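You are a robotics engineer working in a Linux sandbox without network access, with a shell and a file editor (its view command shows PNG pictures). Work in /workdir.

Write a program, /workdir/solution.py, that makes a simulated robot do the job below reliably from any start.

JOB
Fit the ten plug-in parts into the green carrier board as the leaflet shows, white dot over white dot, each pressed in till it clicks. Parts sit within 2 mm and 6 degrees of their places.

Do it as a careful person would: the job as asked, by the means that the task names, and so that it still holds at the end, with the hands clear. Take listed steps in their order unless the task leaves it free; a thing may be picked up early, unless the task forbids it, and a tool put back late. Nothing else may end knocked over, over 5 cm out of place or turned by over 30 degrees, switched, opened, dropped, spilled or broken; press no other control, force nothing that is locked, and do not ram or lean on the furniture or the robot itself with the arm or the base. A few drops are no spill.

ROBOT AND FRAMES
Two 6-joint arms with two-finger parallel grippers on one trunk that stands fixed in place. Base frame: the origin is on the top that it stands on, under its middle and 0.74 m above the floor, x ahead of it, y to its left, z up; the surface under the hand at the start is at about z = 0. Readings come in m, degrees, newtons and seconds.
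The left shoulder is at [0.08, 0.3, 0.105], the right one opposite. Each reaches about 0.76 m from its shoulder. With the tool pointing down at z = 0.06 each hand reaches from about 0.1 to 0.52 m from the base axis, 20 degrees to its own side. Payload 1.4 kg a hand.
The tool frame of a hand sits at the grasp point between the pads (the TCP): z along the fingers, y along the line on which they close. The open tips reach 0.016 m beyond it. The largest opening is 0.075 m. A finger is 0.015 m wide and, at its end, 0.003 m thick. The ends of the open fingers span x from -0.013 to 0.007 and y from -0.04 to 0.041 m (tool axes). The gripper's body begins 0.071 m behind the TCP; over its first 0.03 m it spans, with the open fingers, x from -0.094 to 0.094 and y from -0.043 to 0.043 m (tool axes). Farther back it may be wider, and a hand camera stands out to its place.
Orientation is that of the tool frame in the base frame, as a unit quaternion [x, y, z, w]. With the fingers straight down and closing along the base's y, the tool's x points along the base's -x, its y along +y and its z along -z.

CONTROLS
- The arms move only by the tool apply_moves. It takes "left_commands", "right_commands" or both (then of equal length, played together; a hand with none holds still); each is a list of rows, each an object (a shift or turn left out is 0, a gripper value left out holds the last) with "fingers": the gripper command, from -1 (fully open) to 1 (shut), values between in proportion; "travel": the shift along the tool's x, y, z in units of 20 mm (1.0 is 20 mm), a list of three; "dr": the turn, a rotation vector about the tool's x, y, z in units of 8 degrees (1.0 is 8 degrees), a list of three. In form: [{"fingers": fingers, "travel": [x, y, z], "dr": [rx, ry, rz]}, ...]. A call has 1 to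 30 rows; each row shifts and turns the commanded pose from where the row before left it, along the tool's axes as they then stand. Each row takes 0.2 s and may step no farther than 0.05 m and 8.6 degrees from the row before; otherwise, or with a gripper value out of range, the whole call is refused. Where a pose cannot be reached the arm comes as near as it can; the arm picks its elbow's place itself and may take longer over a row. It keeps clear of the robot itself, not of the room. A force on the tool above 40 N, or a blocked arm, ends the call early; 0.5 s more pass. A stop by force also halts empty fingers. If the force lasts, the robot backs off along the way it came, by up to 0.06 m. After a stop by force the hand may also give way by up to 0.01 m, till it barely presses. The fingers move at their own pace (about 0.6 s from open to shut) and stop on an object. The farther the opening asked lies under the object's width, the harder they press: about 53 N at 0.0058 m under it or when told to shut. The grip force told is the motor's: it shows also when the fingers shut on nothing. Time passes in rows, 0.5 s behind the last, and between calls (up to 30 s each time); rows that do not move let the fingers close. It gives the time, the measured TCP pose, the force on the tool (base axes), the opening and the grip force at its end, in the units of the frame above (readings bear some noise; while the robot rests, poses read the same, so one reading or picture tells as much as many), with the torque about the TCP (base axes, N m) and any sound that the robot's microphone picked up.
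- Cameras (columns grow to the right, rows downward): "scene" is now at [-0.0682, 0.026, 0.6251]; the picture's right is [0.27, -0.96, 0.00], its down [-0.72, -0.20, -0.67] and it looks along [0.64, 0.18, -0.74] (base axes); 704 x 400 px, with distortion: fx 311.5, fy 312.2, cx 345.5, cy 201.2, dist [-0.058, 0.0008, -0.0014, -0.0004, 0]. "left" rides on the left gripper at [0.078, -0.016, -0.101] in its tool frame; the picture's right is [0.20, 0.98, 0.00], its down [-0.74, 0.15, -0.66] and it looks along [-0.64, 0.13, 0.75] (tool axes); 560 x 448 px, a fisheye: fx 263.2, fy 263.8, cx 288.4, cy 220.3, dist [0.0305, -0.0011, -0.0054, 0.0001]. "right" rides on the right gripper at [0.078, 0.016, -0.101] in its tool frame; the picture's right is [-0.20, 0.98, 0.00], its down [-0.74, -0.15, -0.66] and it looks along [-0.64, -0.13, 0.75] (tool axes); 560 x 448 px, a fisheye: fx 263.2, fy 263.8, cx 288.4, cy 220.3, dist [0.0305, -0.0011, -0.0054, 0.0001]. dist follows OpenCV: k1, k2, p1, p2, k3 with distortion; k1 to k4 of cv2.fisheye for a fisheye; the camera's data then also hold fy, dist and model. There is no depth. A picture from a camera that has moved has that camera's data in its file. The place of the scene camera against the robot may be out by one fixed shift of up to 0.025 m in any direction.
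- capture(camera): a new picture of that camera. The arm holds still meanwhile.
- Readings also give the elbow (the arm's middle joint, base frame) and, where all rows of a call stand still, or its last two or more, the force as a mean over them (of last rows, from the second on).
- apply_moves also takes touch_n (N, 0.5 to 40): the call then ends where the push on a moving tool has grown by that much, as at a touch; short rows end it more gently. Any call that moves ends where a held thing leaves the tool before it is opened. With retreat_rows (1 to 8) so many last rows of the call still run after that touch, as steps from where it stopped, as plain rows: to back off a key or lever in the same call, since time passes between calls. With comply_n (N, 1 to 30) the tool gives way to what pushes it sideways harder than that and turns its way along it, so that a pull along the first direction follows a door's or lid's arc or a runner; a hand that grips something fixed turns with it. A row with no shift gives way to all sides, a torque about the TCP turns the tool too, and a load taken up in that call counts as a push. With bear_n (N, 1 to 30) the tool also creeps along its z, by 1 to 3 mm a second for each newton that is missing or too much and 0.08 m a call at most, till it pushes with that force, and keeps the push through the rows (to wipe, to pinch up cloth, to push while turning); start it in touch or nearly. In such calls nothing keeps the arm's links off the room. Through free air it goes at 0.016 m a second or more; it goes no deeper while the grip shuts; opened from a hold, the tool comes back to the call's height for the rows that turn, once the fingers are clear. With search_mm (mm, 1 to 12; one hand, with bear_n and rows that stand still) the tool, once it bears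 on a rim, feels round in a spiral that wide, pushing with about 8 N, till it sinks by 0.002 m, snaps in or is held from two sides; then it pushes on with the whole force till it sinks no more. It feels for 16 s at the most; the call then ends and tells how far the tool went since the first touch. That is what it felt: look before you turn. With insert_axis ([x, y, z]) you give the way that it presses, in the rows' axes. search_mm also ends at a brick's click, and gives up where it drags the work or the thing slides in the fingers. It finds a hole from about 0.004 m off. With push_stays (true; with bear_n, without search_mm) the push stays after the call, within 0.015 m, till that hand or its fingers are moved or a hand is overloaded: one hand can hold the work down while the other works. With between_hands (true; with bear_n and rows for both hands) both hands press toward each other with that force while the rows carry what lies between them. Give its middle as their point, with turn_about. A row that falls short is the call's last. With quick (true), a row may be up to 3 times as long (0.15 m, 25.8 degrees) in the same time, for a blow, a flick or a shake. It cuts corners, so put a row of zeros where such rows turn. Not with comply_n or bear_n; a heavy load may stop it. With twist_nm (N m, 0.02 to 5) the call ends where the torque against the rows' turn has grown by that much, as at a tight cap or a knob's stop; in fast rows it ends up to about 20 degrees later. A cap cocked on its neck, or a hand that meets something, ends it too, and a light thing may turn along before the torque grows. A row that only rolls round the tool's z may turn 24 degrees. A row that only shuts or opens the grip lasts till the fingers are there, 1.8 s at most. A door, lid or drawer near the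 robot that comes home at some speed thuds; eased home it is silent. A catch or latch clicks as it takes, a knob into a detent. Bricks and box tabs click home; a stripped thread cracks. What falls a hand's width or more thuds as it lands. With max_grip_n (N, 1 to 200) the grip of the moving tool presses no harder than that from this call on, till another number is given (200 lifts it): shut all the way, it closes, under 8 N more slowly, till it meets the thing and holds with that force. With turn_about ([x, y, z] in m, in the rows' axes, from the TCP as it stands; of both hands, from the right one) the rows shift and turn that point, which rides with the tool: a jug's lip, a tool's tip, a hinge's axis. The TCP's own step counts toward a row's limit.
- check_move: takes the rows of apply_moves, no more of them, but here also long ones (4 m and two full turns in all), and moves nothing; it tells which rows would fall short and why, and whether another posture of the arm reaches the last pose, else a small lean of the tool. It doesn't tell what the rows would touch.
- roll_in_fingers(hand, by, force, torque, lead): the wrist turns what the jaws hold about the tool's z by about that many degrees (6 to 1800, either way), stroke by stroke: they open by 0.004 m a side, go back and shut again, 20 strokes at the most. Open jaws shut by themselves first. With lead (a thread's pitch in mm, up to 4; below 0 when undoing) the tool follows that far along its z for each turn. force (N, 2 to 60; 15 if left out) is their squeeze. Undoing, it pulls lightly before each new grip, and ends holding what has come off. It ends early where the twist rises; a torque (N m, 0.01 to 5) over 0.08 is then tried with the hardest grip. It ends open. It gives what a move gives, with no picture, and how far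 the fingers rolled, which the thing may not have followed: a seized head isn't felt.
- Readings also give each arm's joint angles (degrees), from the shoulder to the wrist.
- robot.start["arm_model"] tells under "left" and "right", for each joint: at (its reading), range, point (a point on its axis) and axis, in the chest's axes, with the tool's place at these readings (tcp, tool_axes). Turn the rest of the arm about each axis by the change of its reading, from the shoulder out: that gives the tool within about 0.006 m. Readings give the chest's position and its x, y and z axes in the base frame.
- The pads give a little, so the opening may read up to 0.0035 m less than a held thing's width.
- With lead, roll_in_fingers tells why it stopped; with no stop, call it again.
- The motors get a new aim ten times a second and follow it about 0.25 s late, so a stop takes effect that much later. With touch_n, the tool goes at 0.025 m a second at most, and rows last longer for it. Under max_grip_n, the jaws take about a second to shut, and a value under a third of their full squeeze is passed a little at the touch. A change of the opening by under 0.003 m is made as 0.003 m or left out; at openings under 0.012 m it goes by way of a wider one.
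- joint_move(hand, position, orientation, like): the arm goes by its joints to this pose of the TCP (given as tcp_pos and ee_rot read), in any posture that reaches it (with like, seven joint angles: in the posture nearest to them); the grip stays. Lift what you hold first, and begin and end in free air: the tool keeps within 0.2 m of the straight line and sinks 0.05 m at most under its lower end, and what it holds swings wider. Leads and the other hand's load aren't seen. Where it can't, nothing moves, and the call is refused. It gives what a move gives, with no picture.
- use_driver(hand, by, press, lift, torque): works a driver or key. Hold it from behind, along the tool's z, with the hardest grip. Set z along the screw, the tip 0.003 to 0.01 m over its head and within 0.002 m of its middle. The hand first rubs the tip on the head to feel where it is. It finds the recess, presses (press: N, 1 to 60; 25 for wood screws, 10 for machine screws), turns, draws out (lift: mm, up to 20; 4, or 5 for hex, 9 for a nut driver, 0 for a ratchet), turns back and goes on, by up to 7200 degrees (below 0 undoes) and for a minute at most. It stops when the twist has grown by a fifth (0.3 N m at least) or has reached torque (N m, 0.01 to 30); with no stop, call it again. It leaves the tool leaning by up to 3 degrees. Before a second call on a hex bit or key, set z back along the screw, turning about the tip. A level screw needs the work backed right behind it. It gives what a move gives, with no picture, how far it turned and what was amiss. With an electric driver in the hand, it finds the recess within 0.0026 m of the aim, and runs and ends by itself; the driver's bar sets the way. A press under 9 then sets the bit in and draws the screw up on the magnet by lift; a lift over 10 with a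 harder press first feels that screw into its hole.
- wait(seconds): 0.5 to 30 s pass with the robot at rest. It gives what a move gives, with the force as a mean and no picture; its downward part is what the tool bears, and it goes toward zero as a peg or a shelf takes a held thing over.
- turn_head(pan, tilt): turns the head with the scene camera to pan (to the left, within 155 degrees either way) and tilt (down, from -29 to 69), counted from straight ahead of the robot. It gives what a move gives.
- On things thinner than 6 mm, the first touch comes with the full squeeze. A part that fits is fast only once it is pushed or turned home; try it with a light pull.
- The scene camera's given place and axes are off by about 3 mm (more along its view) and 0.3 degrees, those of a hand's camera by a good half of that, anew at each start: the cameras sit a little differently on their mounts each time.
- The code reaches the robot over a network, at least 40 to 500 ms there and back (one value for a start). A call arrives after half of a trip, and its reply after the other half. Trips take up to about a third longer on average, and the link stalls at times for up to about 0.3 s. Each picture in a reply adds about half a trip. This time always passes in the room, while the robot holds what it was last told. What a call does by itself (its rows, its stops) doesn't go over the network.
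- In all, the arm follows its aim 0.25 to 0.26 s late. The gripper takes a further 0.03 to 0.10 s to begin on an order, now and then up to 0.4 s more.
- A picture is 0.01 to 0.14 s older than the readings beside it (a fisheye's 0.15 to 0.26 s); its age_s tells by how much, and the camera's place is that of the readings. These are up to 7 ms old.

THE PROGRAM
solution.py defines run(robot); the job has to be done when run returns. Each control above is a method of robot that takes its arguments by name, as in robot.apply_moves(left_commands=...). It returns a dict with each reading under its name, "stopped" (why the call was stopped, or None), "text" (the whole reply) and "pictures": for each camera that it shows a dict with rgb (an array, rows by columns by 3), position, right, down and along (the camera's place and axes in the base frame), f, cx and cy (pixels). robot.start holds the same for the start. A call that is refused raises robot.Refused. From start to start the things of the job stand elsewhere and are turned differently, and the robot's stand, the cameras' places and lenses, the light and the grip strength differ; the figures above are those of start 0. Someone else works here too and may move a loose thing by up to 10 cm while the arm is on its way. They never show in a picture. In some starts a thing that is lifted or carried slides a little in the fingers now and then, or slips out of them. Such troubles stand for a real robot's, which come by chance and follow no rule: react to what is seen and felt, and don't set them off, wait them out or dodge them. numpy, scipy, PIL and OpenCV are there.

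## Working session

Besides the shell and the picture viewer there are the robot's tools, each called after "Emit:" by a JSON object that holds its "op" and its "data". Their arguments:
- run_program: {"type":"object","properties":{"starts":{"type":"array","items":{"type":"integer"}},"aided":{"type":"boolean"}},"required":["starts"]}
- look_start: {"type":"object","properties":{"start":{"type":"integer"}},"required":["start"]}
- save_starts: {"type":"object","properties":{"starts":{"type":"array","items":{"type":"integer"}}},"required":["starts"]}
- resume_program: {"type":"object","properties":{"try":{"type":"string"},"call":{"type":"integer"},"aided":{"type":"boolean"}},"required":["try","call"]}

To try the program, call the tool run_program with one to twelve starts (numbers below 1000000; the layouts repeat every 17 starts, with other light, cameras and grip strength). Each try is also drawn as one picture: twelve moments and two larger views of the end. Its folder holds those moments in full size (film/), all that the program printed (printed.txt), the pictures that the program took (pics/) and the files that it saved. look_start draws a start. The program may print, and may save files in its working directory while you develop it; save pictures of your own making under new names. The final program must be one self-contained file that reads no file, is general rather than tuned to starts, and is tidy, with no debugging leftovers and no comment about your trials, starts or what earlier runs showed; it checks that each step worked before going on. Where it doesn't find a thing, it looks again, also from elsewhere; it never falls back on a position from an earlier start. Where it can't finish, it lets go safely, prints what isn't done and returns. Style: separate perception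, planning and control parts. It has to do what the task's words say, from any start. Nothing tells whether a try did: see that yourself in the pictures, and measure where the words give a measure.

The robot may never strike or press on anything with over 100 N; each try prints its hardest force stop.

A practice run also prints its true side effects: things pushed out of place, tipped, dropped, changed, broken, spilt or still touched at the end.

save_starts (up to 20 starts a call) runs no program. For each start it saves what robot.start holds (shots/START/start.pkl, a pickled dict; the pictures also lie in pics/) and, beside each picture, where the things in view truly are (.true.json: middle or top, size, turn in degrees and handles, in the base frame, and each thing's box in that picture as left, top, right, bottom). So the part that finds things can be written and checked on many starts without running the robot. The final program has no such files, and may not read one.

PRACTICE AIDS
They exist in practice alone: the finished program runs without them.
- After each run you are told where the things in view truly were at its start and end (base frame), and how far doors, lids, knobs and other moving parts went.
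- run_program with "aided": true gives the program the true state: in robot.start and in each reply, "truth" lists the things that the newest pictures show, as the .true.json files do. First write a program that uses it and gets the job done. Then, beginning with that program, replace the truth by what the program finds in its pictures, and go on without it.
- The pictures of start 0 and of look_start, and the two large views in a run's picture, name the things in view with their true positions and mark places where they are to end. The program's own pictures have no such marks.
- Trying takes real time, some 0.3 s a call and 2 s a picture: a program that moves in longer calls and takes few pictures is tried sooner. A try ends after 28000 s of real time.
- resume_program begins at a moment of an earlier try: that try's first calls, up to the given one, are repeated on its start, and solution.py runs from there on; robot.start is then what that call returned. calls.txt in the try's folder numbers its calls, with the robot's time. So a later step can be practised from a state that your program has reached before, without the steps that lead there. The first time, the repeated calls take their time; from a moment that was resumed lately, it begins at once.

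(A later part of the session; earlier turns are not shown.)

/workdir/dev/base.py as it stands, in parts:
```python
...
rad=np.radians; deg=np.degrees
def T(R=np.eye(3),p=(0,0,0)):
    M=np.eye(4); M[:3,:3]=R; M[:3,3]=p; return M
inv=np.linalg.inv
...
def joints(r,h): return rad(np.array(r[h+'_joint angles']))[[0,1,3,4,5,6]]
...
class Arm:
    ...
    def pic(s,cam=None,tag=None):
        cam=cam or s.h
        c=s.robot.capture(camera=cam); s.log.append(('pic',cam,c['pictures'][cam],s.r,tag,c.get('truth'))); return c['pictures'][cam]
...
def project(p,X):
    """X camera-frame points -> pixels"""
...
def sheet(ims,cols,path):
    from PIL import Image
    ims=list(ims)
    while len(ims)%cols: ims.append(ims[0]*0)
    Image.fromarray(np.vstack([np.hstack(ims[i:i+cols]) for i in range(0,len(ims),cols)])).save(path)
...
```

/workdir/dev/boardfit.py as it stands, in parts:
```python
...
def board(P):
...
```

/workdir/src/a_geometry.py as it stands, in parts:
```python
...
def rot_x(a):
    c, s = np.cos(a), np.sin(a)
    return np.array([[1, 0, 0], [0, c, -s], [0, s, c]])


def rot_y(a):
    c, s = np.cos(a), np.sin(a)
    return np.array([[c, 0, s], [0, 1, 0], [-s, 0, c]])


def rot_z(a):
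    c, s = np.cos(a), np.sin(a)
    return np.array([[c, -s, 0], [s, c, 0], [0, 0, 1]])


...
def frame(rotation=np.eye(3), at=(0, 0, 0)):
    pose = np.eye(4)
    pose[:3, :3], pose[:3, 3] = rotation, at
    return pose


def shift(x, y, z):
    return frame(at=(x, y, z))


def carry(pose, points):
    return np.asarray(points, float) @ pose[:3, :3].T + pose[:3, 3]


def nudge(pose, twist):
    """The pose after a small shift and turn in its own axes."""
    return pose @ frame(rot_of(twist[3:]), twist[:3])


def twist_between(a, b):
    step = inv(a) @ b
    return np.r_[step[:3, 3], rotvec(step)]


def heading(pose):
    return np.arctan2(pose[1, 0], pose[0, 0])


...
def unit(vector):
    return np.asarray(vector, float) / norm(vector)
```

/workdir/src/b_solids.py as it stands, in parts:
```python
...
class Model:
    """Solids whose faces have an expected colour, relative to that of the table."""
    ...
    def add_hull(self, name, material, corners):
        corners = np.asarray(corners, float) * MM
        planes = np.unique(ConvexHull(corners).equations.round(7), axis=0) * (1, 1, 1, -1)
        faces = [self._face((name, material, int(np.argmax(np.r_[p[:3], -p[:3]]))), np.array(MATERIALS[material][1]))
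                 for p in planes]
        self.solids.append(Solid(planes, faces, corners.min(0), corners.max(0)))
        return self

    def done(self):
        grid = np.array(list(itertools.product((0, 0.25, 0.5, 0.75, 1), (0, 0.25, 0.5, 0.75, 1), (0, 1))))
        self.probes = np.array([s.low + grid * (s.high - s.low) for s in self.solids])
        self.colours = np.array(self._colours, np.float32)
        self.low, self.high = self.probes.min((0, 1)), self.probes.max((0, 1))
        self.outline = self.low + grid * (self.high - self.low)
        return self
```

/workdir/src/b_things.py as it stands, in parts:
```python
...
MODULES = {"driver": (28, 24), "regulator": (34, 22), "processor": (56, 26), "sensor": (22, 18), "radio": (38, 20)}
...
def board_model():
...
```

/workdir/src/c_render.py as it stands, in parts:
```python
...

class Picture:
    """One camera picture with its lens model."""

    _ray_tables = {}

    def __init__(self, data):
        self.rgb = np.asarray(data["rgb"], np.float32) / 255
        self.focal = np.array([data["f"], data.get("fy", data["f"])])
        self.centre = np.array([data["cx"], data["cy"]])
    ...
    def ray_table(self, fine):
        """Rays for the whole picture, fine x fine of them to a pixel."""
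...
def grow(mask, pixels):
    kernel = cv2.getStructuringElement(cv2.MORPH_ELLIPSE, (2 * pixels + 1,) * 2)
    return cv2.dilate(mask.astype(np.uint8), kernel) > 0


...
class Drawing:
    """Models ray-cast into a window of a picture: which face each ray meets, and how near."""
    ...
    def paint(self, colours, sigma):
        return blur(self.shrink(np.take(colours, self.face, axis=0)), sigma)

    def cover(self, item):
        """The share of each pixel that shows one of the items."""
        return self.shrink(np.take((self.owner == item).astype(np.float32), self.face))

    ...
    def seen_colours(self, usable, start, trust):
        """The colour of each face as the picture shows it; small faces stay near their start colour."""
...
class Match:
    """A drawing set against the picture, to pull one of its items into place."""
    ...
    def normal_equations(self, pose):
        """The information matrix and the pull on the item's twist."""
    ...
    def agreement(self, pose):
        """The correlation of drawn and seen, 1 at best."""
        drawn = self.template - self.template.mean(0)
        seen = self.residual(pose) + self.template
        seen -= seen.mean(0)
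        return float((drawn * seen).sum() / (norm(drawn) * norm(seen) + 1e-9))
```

```bash
cd /workdir; mkdir -p old; cp -r src old/src1
cat > src/0_head.py <<'E'
"""Fits the ten plug-in parts into the green carrier board."""

import itertools
from collections import namedtuple
from functools import lru_cache

import cv2
import numpy as np
from scipy import sparse
from scipy.optimize import least_squares
from scipy.spatial import ConvexHull
from scipy.spatial.transform import Rotation
E
cat > src/a_kinematics.py <<'E'
# =============================================================================
# MODELS: the arms
# =============================================================================

SIDES = {"left": -1, "right": 1}
JOINT_LIMITS = rad([[-148, 173], [-88, 118], [2, 175], [-88, 88], [2, 178], [-118, 118]])
UPPER_ARM, FOREARM, ELBOW_BEND = 0.264, np.hypot(0.06, 0.245), np.arctan2(0.06, 0.245)
WRIST_TO_TCP = np.array([0.044, 0.0, 0.1663])
TIP = 0.016               # how far the fingertips reach beyond the TCP
FULL_OPENING = 0.075
POINTING_DOWN = np.diag([-1.0, 1.0, -1.0])


def tool_turn(yaw, pitch=0.0):
    """Fingers down with the camera looking towards yaw; a pitch above 0 lowers the camera."""
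    return rot_z(yaw) @ rot_y(-pitch) @ POINTING_DOWN


class Arm:
    """One arm's kinematics. 'Read' poses are those that the robot reckons, 'true' ones are calibrated."""

    def __init__(self, name):
        self.name, self.side = name, SIDES[name]
        self.foot = np.array([0.06, -0.3 * self.side, 0.105])
        right = unit([-self.side * 0.203, 0.979, 0])
        along = unit(np.cross(right, np.cross([-0.643, -self.side * 0.133, 0.754], right)))
        self.mount = frame(np.array([right, np.cross(along, right), along]).T, (0.078, self.side * 0.016, -0.101))
        self.joint_errors, self.tool_error = np.zeros(6), np.eye(4)

    def links(self, q):
        """The frames of the shoulder, the elbow, the two wrist joints and the tool."""
        shoulder = frame(rot_z(self.side * q[0]), self.foot) @ frame(rot_y(q[1]), (0.02, 0, 0))
        elbow = shoulder @ frame(rot_y(q[2]), (0, 0, UPPER_ARM))
        wrist = elbow @ frame(rot_y(q[3]), (-0.06, 0, 0.245))
        roll = wrist @ frame(rot_x(self.side * (q[4] - np.pi / 2)) @ rot_z(self.side * q[5]), (0, 0, 0.074))
        return shoulder, elbow, wrist, roll, roll @ shift(*WRIST_TO_TCP)

    def read_pose(self, q):
        return self.links(q)[-1]

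    def true_pose(self, q):
        return self.read_pose(q + self.joint_errors) @ self.tool_error

    def read_joints(self, pose):
        """The joint angles for a read pose, whatever their limits; None where it is too far."""
        wrist = pose[:3, 3] - pose[:3, :3] @ WRIST_TO_TCP - self.foot
        yaw = np.arctan2(wrist[1], wrist[0])
        turn = rot_z(-yaw) @ pose[:3, :3]
        pitch = np.arctan2(turn[0, 2], turn[2, 2]) % (2 * np.pi)
        out, up = np.hypot(*wrist[:2]) - 0.02 - 0.074 * np.sin(pitch), wrist[2] - 0.074 * np.cos(pitch)
        cosine = (out ** 2 + up ** 2 - UPPER_ARM ** 2 - FOREARM ** 2) / (2 * UPPER_ARM * FOREARM)
        if abs(cosine) > 0.97:
            return None
        bend = np.arccos(cosine)
        shoulder = np.arctan2(out, up) - np.arctan2(FOREARM * np.sin(bend), UPPER_ARM + FOREARM * cosine)
        return np.array([self.side * yaw, shoulder, bend + ELBOW_BEND, pitch - shoulder - bend - ELBOW_BEND,
                         np.pi / 2 - self.side * np.arcsin(np.clip(turn[1, 2], -1, 1)),
                         self.side * np.arctan2(turn[1, 0], turn[1, 1])])

    def joints_for(self, pose):
        """The joint readings at which the tool truly has this pose, or None."""
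        q = self.read_joints(pose @ inv(self.tool_error))
        return None if q is None else q - self.joint_errors


def limit_margin(q):
    return -1.0 if q is None else min((q - JOINT_LIMITS[:, 0]).min(), (JOINT_LIMITS[:, 1] - q).min())
E
cat >> src/b_things.py <<'E'


# ---- The parts. Each has its origin under the middle of its plug, and the board's axes once it is seated.

HEADER_HEIGHT, PCB_TOP = 7.2, 8.8
PLUGS = {"relay": (24, 18, 25), "fuse": (22, 10, 20), "buzzer": (18, 18, 17)}
PCB_COLOURS = {"driver": "red", "regulator": "navy", "processor": "black", "sensor": "purple", "radio": "yellow"}

# What stands on each module: material, middle, size or radius, height over the PCB.
COMPONENTS = {
    "driver": [("metal", (0, 0), (15.1, 15.1), 1.6)] + [("metal", (3.4 * i, 0), (1.55, 15.1), 11.8) for i in range(-2, 3)],
    "regulator": [("black", (-4.7, 0.5), (11.2, 11.2), 7.7), ("metal", (5.9, 4.8), 3.7, 10.7),
                  ("metal", (5.9, -4.7), 3.7, 10.7)],
    "processor": [("metal", (-2.4, 0.2), (22.2, 17.7), 3.2), ("metal", (16.4, -9), (8, 6.5), 3.7),
                  ("black", (16, 4.4), (7.3, 6.4), 1.2)],
    "sensor": [("white", (0, 0), (9.5, 13.6), 8.8)],
    "radio": [("metal", (-3.9, 0.5), (14, 14.8), 3), ("copper", (9.8, 1.8), 2.5, 11)],
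}


@lru_cache(None)
def part_model(kind):
    model = Model()
    if kind == "buzzer":
        return model.add("body", "black", (0, 0), 9, (0, 17)).add("hole", "metal", (0, 0), 1.4, (17, 17.1)).done()
    if kind in PLUGS:
        length, width, height = PLUGS[kind]
        plug, body, size = ("black", "orange", (19.7, 13.8)) if kind == "relay" else ("teal", "teal", (19.8, 8.6))
        return model.add("plug", plug, (0, 0), size, (0, 7)).add("body", body, (0, 0), (length, width), (7, height)).done()
    length, width = MODULES[kind]
    model.add("long", "black", (2.5 - length / 2, 0), (5, width - 0.4), (0, HEADER_HEIGHT))
    model.add("short", "black", (length / 2 - 2.5, 3), (5, width - 6.4), (0, HEADER_HEIGHT))
    model.add("pcb", PCB_COLOURS[kind], (0, 0), (length, width), (HEADER_HEIGHT, PCB_TOP))
    model.add("dot", "white", (length / 2 - 3, 3 - width / 2), 2.5, (PCB_TOP, PCB_TOP + 0.15))
    for index, (material, at, size, height) in enumerate(COMPONENTS[kind]):
        model.add(index if kind != "driver" else index > 0, material, at, size, (PCB_TOP, PCB_TOP + height))
    if kind == "sensor":
        top = PCB_TOP + COMPONENTS[kind][0][3]
        model.add("arrow", "dark", (0, -1.8), (2, 6), (top, top + 0.1))
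        model.add_hull("arrow", "dark", [(x, y, z) for x, y in ((-3.3, 0.5), (3.3, 0.5), (0, 5.5)) for z in (top, top + 0.1)])
    return model.done()


# ---- The gripper, in the tool's frame. A finger's sections: z, back, inner and outer front, inner and outer face.

FINGER_SECTIONS = [(15.7, -4.5, 5.0, 7.1, 0.17, 2.15), (-11.3, -31.9, 12.4, 6.3, 0.7, 7.6), (-50, -56, 20.5, 7, 4.6, 24)]
FINGER_ROOT = [(-24, -48, 18, 14, -1, 16), (-52, -94, 26, 24, -1, 36), (-80, -94, 30, 30, -3, 36)]


def add_fingers(model, sections, opening):
    rings = [[(back, inner, z), (back, outer, z), (front, inner, z), (corner, outer, z)]
             for z, back, front, corner, inner, outer in sections]
    for side in (-1, 1):
        for upper, lower in zip(rings, rings[1:]):
            model.add_hull(side, "finger", (np.array(upper + lower) + (0, opening / 2, 0)) * (1, side, 1))
    return model


@lru_cache(64)
def finger_model(opening):
    return add_fingers(Model(), FINGER_SECTIONS, opening).done()


@lru_cache(64)
def gripper_bulk(opening):
    """A generous shape round the gripper behind its fingertips."""
    model = add_fingers(Model(), FINGER_ROOT, opening)
    return model.add("body", "finger", (-30, 0), (130, 130), (-200, -61)).done()
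E
cat > dev/lib.py <<'E'
import os; os.environ.setdefault("OPENBLAS_NUM_THREADS","1")
import sys, glob, pickle, time, json
sys.path.insert(0,'/workdir/dev')
for _f in sorted(glob.glob('/workdir/src/*.py')): exec(compile(open(_f).read(),_f,'exec'))
from base import sheet,label,zoom
np.set_printoptions(precision=3, suppress=True, linewidth=170)
def pics(run): return [x for x in pickle.load(open(f'/workdir/runs/{run}/log.pkl','rb')) if x[0]=='pic']
def u8(x,k=1): 
    x=np.clip(x*255,0,255).astype(np.uint8)
    return cv2.resize(x,None,fx=k,fy=k,interpolation=cv2.INTER_CUBIC) if k!=1 else x
SC=np.r_[[1000]*3,[57.296]*3]
NAMES={'motor driver module':'driver','regulator module':'regulator','processor module':'processor','motion sensor module':'sensor','radio module':'radio','power relay':'relay','fuse cartridge':'fuse','round buzzer':'buzzer'}
E
python - <<'E'
s=open('/workdir/src/c_render.py').read()
s=s.replace("class Picture:","""FISHEYE_EDGE = rad(59)    # beyond this angle a hand's picture goes dark
LENS_BLUR = 1.0           # pixels
PIXELS_PER_SAMPLE = 12    # neighbouring pixels that together tell as much as one free sample


class Picture:""",1)
open('/workdir/src/c_render.py','w').write(s)
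E
cat > dev/t4.py <<'E'
from lib import *
L=pics('006_start4'); ims=[]
for n in (32,36,38,33,37,39):
    x=L[n]; pic=Picture(x[2]); arm=Arm(x[1]); w=round(x[3][x[1]+'_width']*1000)
    t=time.time(); d=Drawing(pic,[(gripper_bulk(w),inv(arm.mount))],(0,0,*pic.size),1); m=grow(d.cover(0)>0,4); print(time.time()-t)
    im=pic.rgb**0.6*1.2; im[m,0]+=0.25; ims.append(u8(im))
sheet(ims,3,'../pics/f.png')
E
cd dev; python t4.py
```

```text
0.006445646286010742
0.0062618255615234375
0.006099700927734375
0.004308223724365234
0.0044269561767578125
0.0040819644927978516
```

View /workdir/pics/f.png

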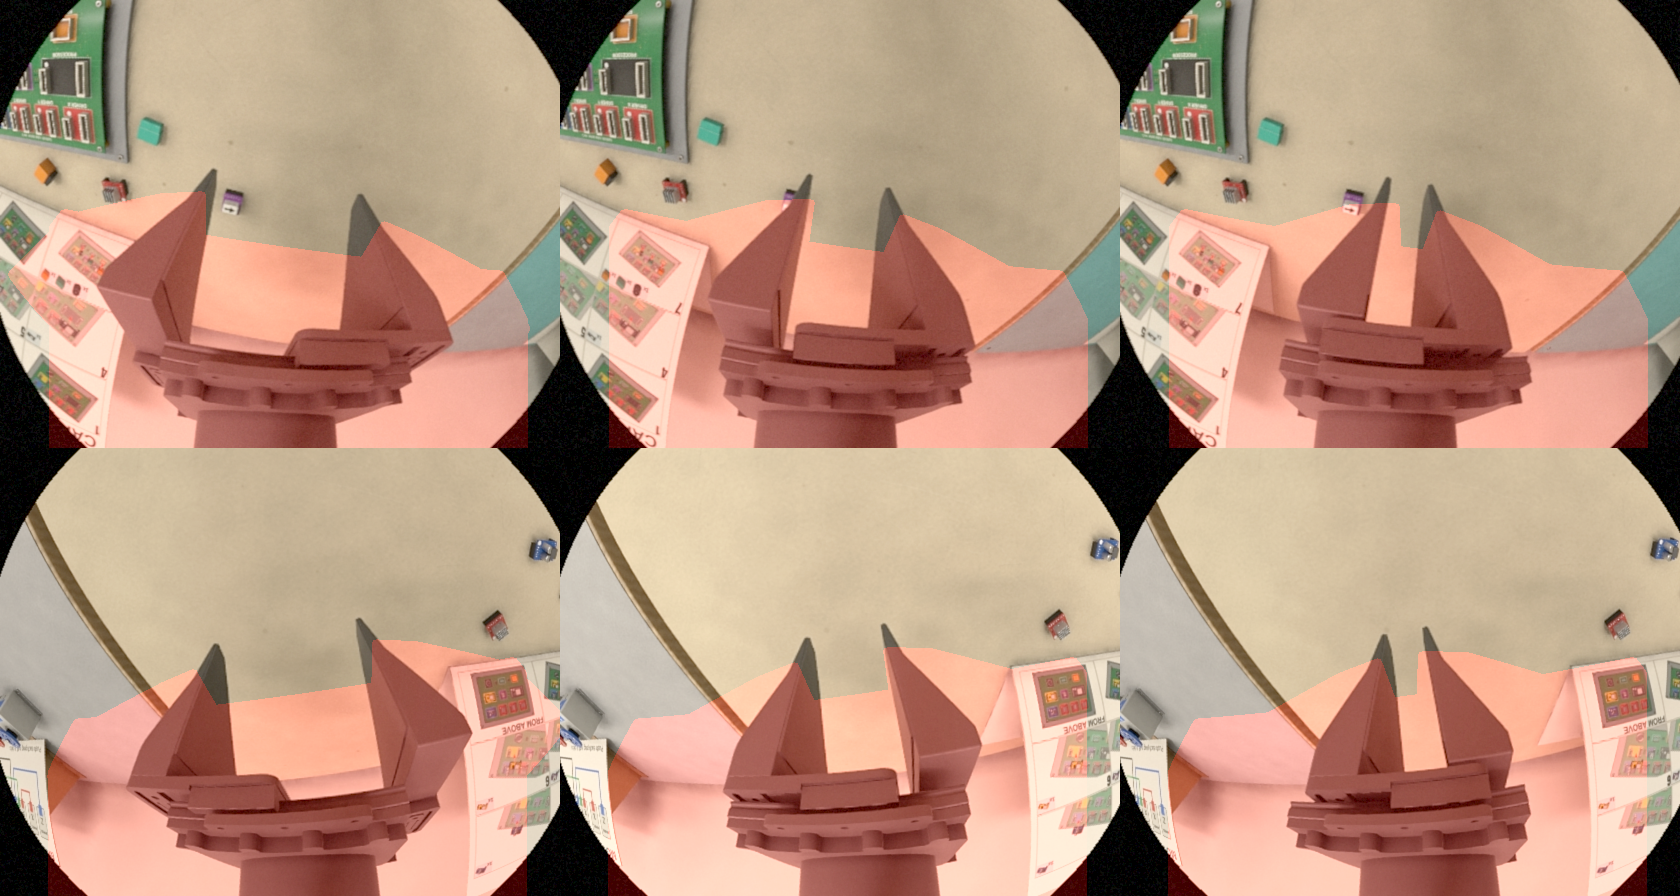

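```bash
cd /workdir; python - <<'E'
s=open('/workdir/src/b_things.py').read()
s=s.replace("[(-24, -48, 18, 14, -1, 16), (-52, -94, 26, 24, -1, 36), (-80, -94, 30, 30, -3, 36)]","[(-26, -42, 14, 6, 3, 13), (-48, -60, 20, 11, 3, 27), (-75, -70, 22, 20, 2, 27)]")
s=s.replace('(-30, 0), (130, 130), (-200, -61)','(-36, 0), (116, 100), (-200, -63)')
open('/workdir/src/b_things.py','w').write(s)
E
cd dev; python t4.py >/dev/null; python -c "
from PIL import Image
i=Image.open('../pics/f.png'); i.resize((1260,672)).save('../pics/f.png')"
```

```text
(no output)
```

View /workdir/pics/f.png

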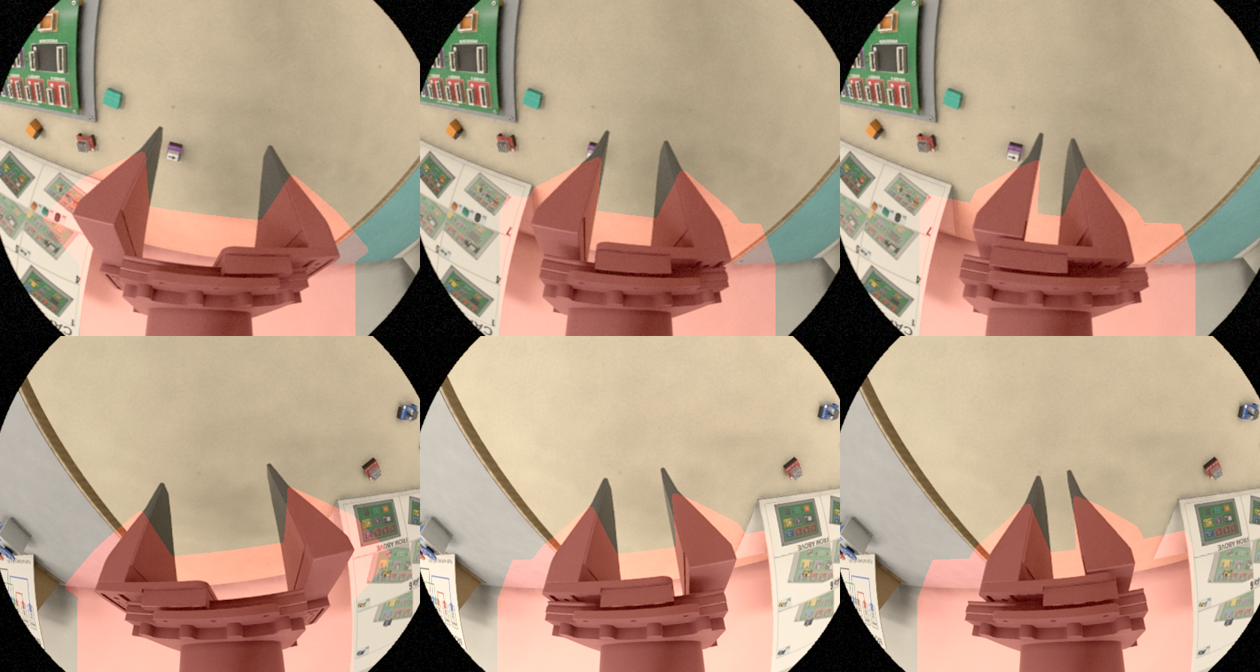

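```bash
cd /workdir; cat > src/d_views.py <<'E'
Fit = namedtuple("Fit", "pose agreement information")
NO_FIT = Fit(None, 0.0, None)


def belief(pose, axes, shifts_mm, turns_deg):
    """The information matrix for a pose's twist, from its spreads along and about some axes."""
    turn = np.kron(np.eye(2), axes[:3, :3].T @ pose[:3, :3])
    return turn.T @ np.diag(np.r_[np.multiply(shifts_mm, MM), rad(turns_deg)] ** -2.0) @ turn


class View:
    """A picture with the place of its camera, the pixels that may be used and what is known to stand in it."""

    def __init__(self, picture, camera, usable, props=()):
        self.picture, self.camera, self.usable, self.props = picture, camera, usable, list(props)
        self.light = self._table_colour()

    def ground(self, height=0.0, step=1):
        """For each pixel, the point of a level plane that it shows."""
        rays = self.picture.ray_table(1)[::step, ::step] @ self.camera[:3, :3].T.astype(np.float32)
        reach = (height - self.camera[2, 3]) / np.minimum(rays[..., 2:], -1e-3)
        return self.camera[:3, 3] + rays * reach

    def _table_colour(self):
        """The commonest light, warm colour in the work area."""
        chosen = self.usable[::3, ::3] & in_work_area(self.ground(step=3))
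        colours = self.picture.rgb[::3, ::3][chosen if chosen.sum() > 200 else self.usable[::3, ::3]]
        warmth = np.log((colours[:, :2] + 0.02) / (colours[:, 1:] + 0.02))
        warm = (np.abs(warmth - (0.12, 0.22)) < (0.17, 0.16)).all(1) & (colours[:, 1] > 0.2)
        return np.median(colours[warm] if warm.sum() > 50 else colours, 0)

    def pixels(self, points):
        return self.picture.project(carry(inv(self.camera), points))

    def sees(self, points):
        """Which of the points fall on usable pixels."""
        local = carry(inv(self.camera), points)
        pixels = np.round(self.picture.project(local)).astype(int)
        inside = (local[..., 2] > 0.01) & ((pixels >= 0) & (pixels < self.picture.size)).all(-1)
        pixels[~inside] = 0
        return inside & self.usable[pixels[..., 1], pixels[..., 0]]

    def draw(self, model, pose, others=(), fine=2, margin=12):
        """A drawing of the model, with all else that is known, in a window round it; None if it is out of sight."""
        back = inv(self.camera)
        window = self.picture.window(carry(back @ pose, model.outline), margin)
        if min(window[2] - window[0], window[3] - window[1]) < margin + 4:
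            return None
        items = [(m, back @ p) for m, p in [(model, pose), *others, *self.props]]
        return Drawing(self.picture, items, window, fine)

    def fit(self, model, pose, prior, sigmas, others=(), anchor=None):
        """Pulls a model onto the picture, coarse to fine. The prior holds it to the anchor, or to where it began."""
        anchor, back = pose if anchor is None else anchor, inv(self.camera)
        for sigma in sigmas:
            drawing = self.draw(model, pose, others, fine=1 if sigma > 2.2 else 2 if sigma > 0.8 else 3)
            if drawing is None:
                return NO_FIT
            usable, colours = self.usable[drawing.pixels], drawing.expected * self.light
            if sigma < 2:
                colours = drawing.seen_colours(usable, colours, 3)
            match = Match(drawing, 0, back @ pose, colours, usable, sigma)
            if match.count < 20:
                return NO_FIT
            for _ in range(12):
                information, pull = match.normal_equations(back @ pose)
                step = np.linalg.solve(information + prior, pull - prior @ twist_between(anchor, pose))
                pose = nudge(pose, step)
                if norm(step[:3]) < 0.02 * MM:
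                    break
        return Fit(pose, match.agreement(back @ pose), information)


def in_work_area(points):
    return (points[..., 0] > 0.0) & (points[..., 0] < 0.62) & (np.abs(points[..., 1]) < 0.7)


def hand_view(data, arm, joints, opening):
    picture, tool, opening = Picture(data), arm.true_pose(joints), round(max(opening, 0) / MM, 1)
    bulk = Drawing(picture, [(gripper_bulk(round(opening)), inv(arm.mount))], (0, 0, *picture.size), 1)
    return View(picture, tool @ arm.mount, picture.valid & ~grow(bulk.cover(0) > 0, 3), [(finger_model(opening), tool)])


def calibrate_mount(arm, view):
    """Sets where the camera sits on the gripper, from the fingers in its picture. Tells whether that worked."""
    (model, tool), = view.props
    bare = View(view.picture, view.camera, view.usable)
    fit = bare.fit(model, tool, belief(tool, tool, [2] * 3, [0.03] * 3), (3, 2, 1.2, 0.8, 0.8))
    if fit.agreement > 0.9:
        arm.mount = inv(fit.pose) @ view.camera
    return fit.agreement > 0.9


def fit_board(view, model, guess, doubt, others=()):
    """The board in a view, if it lies within doubt (m) of the guess."""
    loose = belief(guess, guess, [30] * 3, [6] * 3)
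    if doubt > 0.004:
        steps = np.arange(-int(doubt / 0.014), int(doubt / 0.014) + 1) * 0.014
        best = NO_FIT
        for x, y in sorted(itertools.product(steps, steps), key=norm):
            best = max(best, view.fit(model, shift(x, y, 0) @ guess, loose, (9, 6, 4, 2.5), others), key=agreement_of)
            if best.agreement > 0.75:
                break
        guess = best.pose
    fit = NO_FIT if guess is None else view.fit(model, guess, loose, (2.5, 1.5, 1, 0.6), others)
    return fit if fit.agreement > 0.75 else NO_FIT


def agreement_of(fit):
    return fit.agreement


class Calibration:
    """Finds the board's place and the arms' joint errors together, from the hands' views of the board."""

    def __init__(self, arms, board):
        self.arms, self.first_board, self.board, self.sightings = arms, board, board, []
        self.state = np.zeros(3 + 12 * len(arms))
        self.spread = np.r_[0.02, 0.02, rad(0.5), np.tile(np.r_[rad([2.5] * 6), [1.0 * MM] * 3, rad([0.15] * 3)], len(arms))]

    def count(self, arm):
        return sum(sighting[0] is arm for sighting in self.sightings)

    def add(self, arm, joints, board_in_camera):
        self.sightings.append((arm, joints, inv(board_in_camera)))
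        self.state = least_squares(self._errors, self.state, x_scale=self.spread, loss="soft_l1", max_nfev=8).x
        self._errors(self.state)

    def _errors(self, state):
        self.board = nudge(self.first_board, np.r_[state[:2], 0, 0, 0, state[2]])
        for arm, values in zip(self.arms, state[3:].reshape(-1, 12)):
            arm.joint_errors, arm.tool_error = values[:6], nudge(np.eye(4), values[6:])
        errors = [twist_between(arm.true_pose(joints), self.board @ camera @ inv(arm.mount))
                  / np.r_[[0.7 * MM] * 3, [rad(0.2)] * 3] for arm, joints, camera in self.sightings]
        return np.r_[np.ravel(errors), state / self.spread]
E
cat > src/f_control.py <<'E'
# =============================================================================
# CONTROL
# =============================================================================

JOINT_LAG = rad([0.3, 0.9, 0.5, 0.8, 0.55, 0.5])   # how far friction keeps a moving joint behind its aim
JOINT_SAG = rad([0.1, 0.1, 0.25, 0, 0, 0])
ROW_SHIFT, ROW_TURN = 0.02, rad(8)                 # the units of a row
LONGEST_CALL = 30


def row_between(a, b):
    twist = twist_between(a, b)
    return {"travel": (twist[:3] / ROW_SHIFT).tolist(), "dr": (twist[3:] / ROW_TURN).tolist()}


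def rows_needed(a, b, pace):
    twist = twist_between(a, b)
    return max(1, int(np.ceil(max(norm(twist[:3]) / pace, norm(twist[3:]) / rad(7.5)))))


def blend(a, b, share):
    return nudge(a, twist_between(a, b) * share)


class Hand:
    """Moves one arm. It keeps track of the commanded pose, since rows are steps from there."""

    def __init__(self, robot, arm):
        self.robot, self.arm, self.name = robot, arm, arm.name
        self.take(robot.start)
        self.aim, self.aim_known = self.arm.read_pose(self.joints), False

    def take(self, reply):
        """Takes in a reply's readings; the TCP's place refines the rounded joint angles."""
        self.reply, self.opening = reply, reply[f"{self.name}_width"]
        self.force = np.array(reply[f"{self.name}_wrist_force"])
        q = np.delete(rad(reply[f"{self.name}_joint angles"]), 2)
        place = self.arm.read_pose(q)[:3, 3]
        slopes = np.array([self.arm.read_pose(q + step)[:3, 3] - place for step in 1e-5 * np.eye(6)]).T / 1e-5
        self.joints = q + slopes.T @ np.linalg.solve(slopes @ slopes.T + 0.02 * np.eye(3), reply[f"{self.name}_tcp_pos"] - place)
        return reply

    @property
    def pose(self):
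        return self.arm.true_pose(self.joints)

    def view(self):
        data = self.robot.capture(camera=self.name)["pictures"][self.name]
        return hand_view(data, self.arm, self.joints, self.opening)

    def call(self, rows, **options):
        """Plays rows, and tells whether they all ran as asked."""
        reply = self.take(self.robot.apply_moves(**{f"{self.name}_commands": rows}, **options))
        clean = not reply["stopped"] and "out of reach" not in reply["text"]
        if not clean or "bear_n" in options:
            self.aim, self.aim_known = self.arm.read_pose(self.joints), False
        return clean

    def play(self, aims, pace=0.035, opening=None, **options):
        """Takes the commanded pose through a list of read poses."""
        steps = [self.aim]
        for aim in aims:
            count = rows_needed(steps[-1], aim, pace)
            steps += [blend(steps[-1], aim, i / count) for i in range(1, count + 1)]
        for first in range(0, len(steps) - 1, LONGEST_CALL):
            part = steps[first:first + LONGEST_CALL + 1]
            rows = [row_between(a, b) for a, b in zip(part, part[1:])]
            if opening is not None:
                rows[0]["fingers"] = 1 - 2 * opening / FULL_OPENING
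            self.aim = part[-1]
            if not self.call(rows, **options):
                return False
        return True

    def sync(self):
        """Sets the commanded pose afresh. Only for free air."""
        if not self.aim_known:
            self.aim = self.arm.read_pose(self.joints - JOINT_SAG)
            self.take(self.robot.joint_move(hand=self.name, position=self.aim[:3, 3].tolist(),
                                            orientation=Rotation.from_matrix(self.aim[:3, :3]).as_quat().tolist()))
            self.aim_known = True

    def follow(self, path, **options):
        """Goes through a list of joint angles, each joint's aim leading by what friction will take off."""
        aims, last = [], self.joints
        for q in path:
            moving = np.abs(q - last) > rad(0.12)
            lead = np.where(moving, np.sign(q - last), 0) * JOINT_LAG
            aims.append(self.arm.read_pose(np.clip(q + lead - JOINT_SAG, *JOINT_LIMITS.T)))
            last = np.where(moving, q, last)
        return self.play(aims, **options)

    def swing(self, goal, **options):
        """Goes to some joint angles, all joints in step."""
        count = 1 + int(np.abs(goal - self.joints).max() / rad(5))
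        return self.follow([self.joints + (goal - self.joints) * i / count for i in range(1, count + 1)], **options)

    def glide(self, goal, pace=0.015, **options):
        """Takes the tool straight to a true pose."""
        start = self.pose
        count = rows_needed(start, goal, pace)
        path = [self.arm.joints_for(blend(start, goal, i / count)) for i in range(1, count + 1)]
        return all(q is not None for q in path) and self.follow(path, **options)

    def set_opening(self, opening, **options):
        return self.call([{"fingers": 1 - 2 * opening / FULL_OPENING}], **options)
E
cat > dev/exp.py <<'E'
from lib import *
import base
class Log:
    """robot proxy that records everything"""
    def __init__(s,robot): s.r=robot; s.start=robot.start; s.Refused=robot.Refused; s.log=[]; s.n=0
    def __getattr__(s,name):
        def f(**kw):
            out=getattr(s.r,name)(**kw); s.n+=1; s.last=out
            return out
        return f
def keep(log,hand,view,tag,**kw):
    p=view.picture
    log.append(dict(tag=tag,h=hand.name,rgb=(p.rgb*255+0.5).astype(np.uint8),given=p.given,camera=view.camera,joints=hand.joints.copy(),opening=hand.opening,mount=hand.arm.mount.copy(),**kw))
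def say(hand,tag,goal=None):
    r=hand.reply; e='' if goal is None else (twist_between(goal,hand.pose)*SC).round(1)
    extra=[l for l in r['text'].split('\n') if not l.startswith(('left_','right_','time','chest','head'))]
    print(tag,'t',r['time'],'tcp',(hand.pose[:3,3]*1000).round(1),e,'F',hand.force,'w',hand.opening,r[hand.name+'_gripper_force'],r['stopped'],' | '.join(extra),flush=True)
def scene_board(robot):
    pic=Picture(robot.start['pictures']['scene']); v=View(pic,pic.given,pic.valid)
    rel=pic.rgb/v.light; g=v.ground(BOARD_HEIGHT); m=(rel[...,1]>1.6*rel[...,0])&(rel[...,1]>1.2*rel[...,2])&in_work_area(g)&(g[...,0]<0.42)
    c=np.median(g[m],0); guess=frame(rot_z(-np.pi/2),c)
    best=max((v.fit(board_model(),shift(x,y,0)@guess,belief(guess,guess,[30,30,10],[0.5,0.5,5]),(4,3,2,1,0.6)) for x in (-.015,0,.015) for y in (-.015,0,.015)),key=agreement_of)
    print('scene board',best.pose[:3,3],deg(heading(best.pose)),best.agreement)
    return frame(rot_z(heading(best.pose)),(*best.pose[:2,3],BOARD_HEIGHT))
def safe(hand,goal,z=0.085):
    up=lambda M: shift(0,0,max(0,z-M[2,3]))@M
    hand.glide(up(hand.pose)); hand.sync(); hand.swing(hand.arm.joints_for(up(goal)))
    if goal[2,3]<z: hand.glide(goal)
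def calib(hand,cal,log,model):
    arm=hand.arm; hand.sync()
    c=cal.board[:3,3]; az=np.arctan2(*(c-arm.foot)[1::-1]); n=0
    for yaw,pitch,z,ahead in [(0,0,0.12,-0.07),(-70,0,0.09,-0.04),(70,0,0.09,-0.04),(0,35,0.11,0.03),(-60,25,0.1,0.0),(60,25,0.1,0.0),(100,0,0.11,-0.06),(-100,0,0.11,-0.06)]:
        y=az+rad(yaw); M=frame(tool_turn(y,rad(pitch)),(*(c[:2]-ahead*np.array([np.cos(y),np.sin(y)])),z))
        if limit_margin(arm.joints_for(M))<rad(3): continue
        hand.swing(arm.joints_for(M)); hand.call([{}]); v=hand.view()
        if n==0: print('mount',calibrate_mount(arm,v),arm.mount[:3,3]*1000); v=hand.view()
        f=fit_board(v,model,cal.board,0.03 if n<3 else 0.01); n+=1
        if f.pose is None: print('no board'); continue
        e=twist_between(cal.board,f.pose)*SC; cal.add(arm,hand.joints,inv(v.camera)@f.pose); keep(log,hand,v,'board',board=f.pose)
        print('cal',round(f.agreement,2),e.round(1),deg(arm.joint_errors).round(1))
def find(view,kind,xy,yaws,reach=45):
    model=part_model(kind); pic=view.picture; best=[]
    for yaw in yaws:
        pose=rest(kind,yaw,*xy); d=view.draw(model,pose,fine=1,margin=5)
        if d is None: continue
        big=pic.window(carry(inv(view.camera)@pose,model.outline),reach); win=d.window
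        I=pic.rgb[big[1]:big[3],big[0]:big[2]]
        d=Drawing(pic,[(model,inv(view.camera)@pose)],win,1)
        S=d.paint(d.expected*view.light,1.2); sc=cv2.matchTemplate(I,S,cv2.TM_CCOEFF_NORMED); _,v,_,loc=cv2.minMaxLoc(sc)
        du=np.array(loc)+big[:2]-np.array(win[:2]); cw=carry(pose,(model.low+model.high)/2)
        ray=view.camera[:3,:3]@pic.rays(view.pixels(cw)+du); o=view.camera[:3,3]; p=o+ray*(cw[2]-o[2])/ray[2]
        best.append((v,shift(*(p-cw))@pose))
    best.sort(key=lambda b:-b[0])
    return max((view.fit(model,pose,belief(pose,np.eye(4),[10,10,1],[0.3,0.3,10]),(3,2,1.2,0.7)) for v,pose in best[:3]),key=agreement_of,default=NO_FIT)
def rest(kind,yaw,x,y):
    if kind in('relay','fuse'):
        H,W=(25,18) if kind=='relay' else (20,10)
        return frame(rot_z(yaw)@rot_x(np.pi/2),(x,y,W/2000))@shift(0,0,-H/2000)
    return frame(rot_z(yaw),(x,y,0))
def settle(hand,goal,tol=0.001,n=5,**kw):
    for i in range(n):
        hand.glide(goal,**kw); e=twist_between(goal,hand.pose)
        if norm(e[:3])<tol: break
    return i
E
cat > solution.py <<'E'
import sys; sys.path.insert(0,'/workdir/dev')
from exp import *
def run(robot):
    log=[]
    try: go(robot,log)
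    finally: pickle.dump(log,open('log.pkl','wb'))
def go(robot,log):
    arms=[Arm(h) for h in SIDES]; L,R=[Hand(robot,a) for a in arms]
    for t in robot.start['truth']: print(t['name'],t['centre'],t['yaw'])
    cal=Calibration(arms,scene_board(robot)); model=board_model()
    R.sync(); R.swing(R.arm.joints_for(frame(tool_turn(-1.2),(0.16,-0.55,0.13))))
    calib(L,cal,log,model); hand=L
    t=[t for t in robot.start['truth'] if t['name'].startswith('motor') and t['centre'][1]>0][0]
    X=rest('driver',rad(t['yaw']),*t['centre'][:2]); place=cal.board@shift(-0.0718,0.0448,0)
    opts=[]
    for k in range(4):
        G=frame(tool_turn(k*np.pi/2),(0,0,0.0115+TIP))
        opts.append((min(limit_margin(hand.arm.joints_for(X@G)),limit_margin(hand.arm.joints_for(place@G)),rad(10))-0.01*abs(hand.arm.joints_for(place@G)[5]),k,G))
    print([(round(deg(o[0])),o[1]) for o in opts]); G=max(opts,key=lambda o:o[0])[2]
    hand.set_opening(0.04)
    safe(hand,shift(0,0,0.04)@X@G); hand.call([{}]); v=hand.view()
    f=find(v,'driver',X[:2,3],rad(np.arange(0,360,15))); keep(log,hand,v,'look',part=f.pose); print('found',f.agreement,f.pose[:3,3],deg(heading(f.pose)))
    X=f.pose; hand.glide(shift(0,0,0.015)@X@G); say(hand,'above',shift(0,0,0.015)@X@G)
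    settle(hand,X@G,0.0015); say(hand,'at',X@G); v=hand.view()
    f=v.fit(part_model('driver'),X,belief(X,np.eye(4),[10,10,1],[0.3,0.3,10]),(2,1.2,0.7)); keep(log,hand,v,'at',part=f.pose); print('at',f.agreement,twist_between(X,f.pose)*SC)
    X=f.pose; held=inv(hand.pose)@X
    hand.set_opening(0); say(hand,'shut'); v=hand.view()
    f=v.fit(part_model('driver'),X,belief(X,np.eye(4),[3,3,3],[3,3,3]),(2,1.2,0.7)); keep(log,hand,v,'shut',part=f.pose); print('shut',f.agreement,twist_between(X,f.pose)*SC)
    held=inv(hand.pose)@f.pose; print('held',twist_between(inv(G),held)*SC)
    hand.glide(shift(0,0,0.05)@hand.pose); say(hand,'up'); v=hand.view(); X=hand.pose@held
    f=v.fit(part_model('driver'),X,belief(X,np.eye(4),[3,3,3],[3,3,3]),(2,1.2,0.7)); keep(log,hand,v,'up',part=f.pose); print('up',f.agreement,twist_between(X,f.pose)*SC)
    held=inv(hand.pose)@f.pose
    safe(hand,shift(0,0,0.022)@place@inv(held)); board=cal.board
    for h in (0.012,0.009,0.009,0.009):
        hand.call([{}]); v=hand.view(); X=hand.pose@held
        b=fit_board(v,model,board,0.003,[(part_model('driver'),X)]); board=b.pose
        f=v.fit(part_model('driver'),X,belief(X,np.eye(4),[3,3,3],[3,3,3]),(2,1.2,0.7),[(model,board)]); keep(log,hand,v,'over',part=f.pose,board=board)
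        place=board@shift(-0.0718,0.0448,0)
        print('over',round(b.agreement,2),round(f.agreement,2),twist_between(X,f.pose)*SC,'off',twist_between(place,f.pose)*SC,np.sqrt(np.diag(inv(f.information)))*SC)
        goal=shift(0,0,h)@place@inv(held); settle(hand,goal,0.0007,3); say(hand,'hover',goal)
    v=hand.view(); keep(log,hand,v,'before',part=hand.pose@held,board=board)
    hand.call([{}]*3,bear_n=20,search_mm=4); say(hand,'search',place@inv(held)); print(hand.reply['text'])
    v=hand.view(); X=hand.pose@held; b=fit_board(v,model,board,0.003,[(part_model('driver'),X)]); board=b.pose
    f=v.fit(part_model('driver'),X,belief(X,np.eye(4),[3,3,3],[3,3,3]),(2,1.2,0.7),[(model,board)]); keep(log,hand,v,'after',part=f.pose,board=board)
    print('after',f.agreement,twist_between(board@shift(-0.0718,0.0448,0),f.pose)*SC)
    hand.set_opening(0.03); say(hand,'open'); hand.glide(shift(0,0,0.04)@hand.pose); say(hand,'left'); v=hand.view(); keep(log,hand,v,'left',part=f.pose,board=board)
E
```

```text
(no output)
```

Emit:
{"op": "run_program", "data": {"starts": [6], "aided": true}}

```text
start 6: the program ran to its end; ended at 125 s after 68 calls; force stops 0; side effects: none; picture: runs/007_start6/film.png
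truly, at the start (base frame, m): motor driver module middle [0.129, -0.169, 0.011], turned -113.0 degrees; motor driver module middle [0.385, 0.164, 0.011], turned -126.0 degrees; motor driver module middle [0.198, -0.15, 0.011], turned -30.0 degrees; regulator module middle [0.125, 0.209, 0.01], turned 67.0 degrees; processor module middle [0.171, -0.015, 0.007], turned -165.0 degrees; motion sensor module middle [0.264, 0.21, 0.009], turned 171.0 degrees; radio module middle [0.477, -0.104, 0.01], turned 108.0 degrees; power relay middle [0.236, -0.28, 0.009], turned 17.0 degrees; fuse cartridge middle [0.143, 0.124, 0.005], turned 72.0 degrees; round buzzer middle [0.221, -0.22, 0.009], turned 50.0 degrees; leaflet middle [0.617, -0.009, 0.133], turned -90.0 degrees
truly, at the end (base frame, m): motor driver module middle [0.129, -0.169, 0.011], turned -113.0 degrees; motor driver module middle [0.361, 0.062, 0.029], turned -90.0 degrees; motor driver module middle [0.198, -0.15, 0.011], turned -30.0 degrees; regulator module middle [0.125, 0.209, 0.01], turned 67.0 degrees; processor module middle [0.171, -0.015, 0.007], turned -165.0 degrees; motion sensor module middle [0.264, 0.21, 0.009], turned 171.0 degrees; radio module middle [0.477, -0.104, 0.01], turned 108.0 degrees; power relay middle [0.236, -0.28, 0.009], turned 17.0 degrees; fuse cartridge middle [0.143, 0.124, 0.005], turned 72.0 degrees; round buzzer middle [0.221, -0.22, 0.009], turned 50.0 degrees; leaflet middle [0.617, -0.009, 0.133], turned -90.0 degrees
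tool's z of: [160.0, -80.0]
over 0.95 0.92 [ 0.247 -0.843  1.293  1.697 -0.18   0.157] off [-1.847 -1.431 12.677  1.578 -0.043  0.413] [0.128 0.381 0.441 1.149 0.439 0.377]
hover t 91.7 tcp [346.9  63.9  53.1] [-1.4  0.3  0.4  0.  -0.2 -0.1] F [-1.8  0.6  0.2] w 0.0141 51.5 None left joints allow a turn about the tool's z of: [160.0, -80.0]
over 0.95 0.92 [ 0.503 -0.596  0.413  0.601 -1.27  -0.156] off [ 0.069  1.01   9.266  0.747 -1.319 -0.012] [0.122 0.345 0.392 1.188 0.395 0.36 ]
hover t 96.4 tcp [344.8  65.5  52. ] [ 0.7  1.8  1.1 -0.1  0.5 -0.1] F [-6.3  4.2 -2.4] w 0.0141 51.0 None left joints allow a turn about the tool's z of: [160.0, -80.0]
over 0.95 0.88 [ 0.465 -2.136  1.759 -0.936 -0.651  0.727] off [-0.793 -2.507  9.619 -1.14  -0.576  0.78 ] [0.12  0.363 0.416 1.052 0.426 0.377]
hover t 101.2 tcp [345.7  63.4  54. ] [-0.8  0.2 -0.3 -0.  -0.1 -0.1] F [-1.8  0.6 -1. ] w 0.0141 51.3 None left joints allow a turn about the tool's z of: [160.0, -80.0]
search t 120.7 tcp [345.7  63.6  42.9] [-0.6  0.4  1.9  0.4  0.2  0.5] F [-5.4  3.8 11. ] w 0.0141 50.7 None left joints allow a turn about the tool's z of: [160.0, -80.0] | the left tool went since the first touch: [0.0001, 0.0003, -0.0003]
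time: 120.7
left_tcp_pos: [0.3538, 0.0532, 0.0474]
left_ee_rot: [0.021, 0.998, -0.034, 0.054]
left_wrist_force: [-5.4, 3.8, 11.0]
left_mean force: [-1.64, 1.88, 10.37]
left_torque: [0.03, 0.02, 0.13]
left_width: 0.0141
left_gripper_force: 50.7
left_joint angles: [36.5, 27.4, 0.0, 87.6, 57.7, 90.4, 34.0]
left_elbow: [0.1739, 0.216, 0.3401]
right_tcp_pos: [0.1592, -0.5514, 0.1309]
right_ee_rot: [0.567, 0.824, -0.005, 0.008]
right_wrist_force: [0.1, -0.4, -1.0]
right_mean force: [0.2, -0.8, -0.03]
right_torque: [0.02, 0.0, 0.04]
right_width: 0.075
right_gripper_force: 0.0
right_joint angles: [-68.6, 8.2, 0.0, 94.3, 76.5, 90.0, 0.6]
right_elbow: [0.081, -0.3539, 0.366]
left joints allow a turn about the tool's z of: [160.0, -80.0]
the left tool went since the first touch: [0.0001, 0.0003, -0.0003]
chest position: [-0.0, 0.0, 0.105]
chest axes: [[1.0, 0.0, 0.0001], [0.0, 1.0, 0.0], [-0.0001, 0.0, 1.0]]
head pan, tilt: [0.3, 62.5]
after 0.9153345823287964 [ 0.55  -0.955  1.743 -0.958 -1.56  -1.102]
open t 122.6 tcp [346.7  61.   40.9]  F [-3.9  2.6  9.6] w 0.0301 0.2 None left joints allow a turn about the tool's z of: [160.0, -80.0]
left t 124.0 tcp [355.2  56.5  62.9]  F [-3.6  1.9 -3.3] w 0.0301 0.1 None left joints allow a turn about the tool's z of: [160.0, -80.0]
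```

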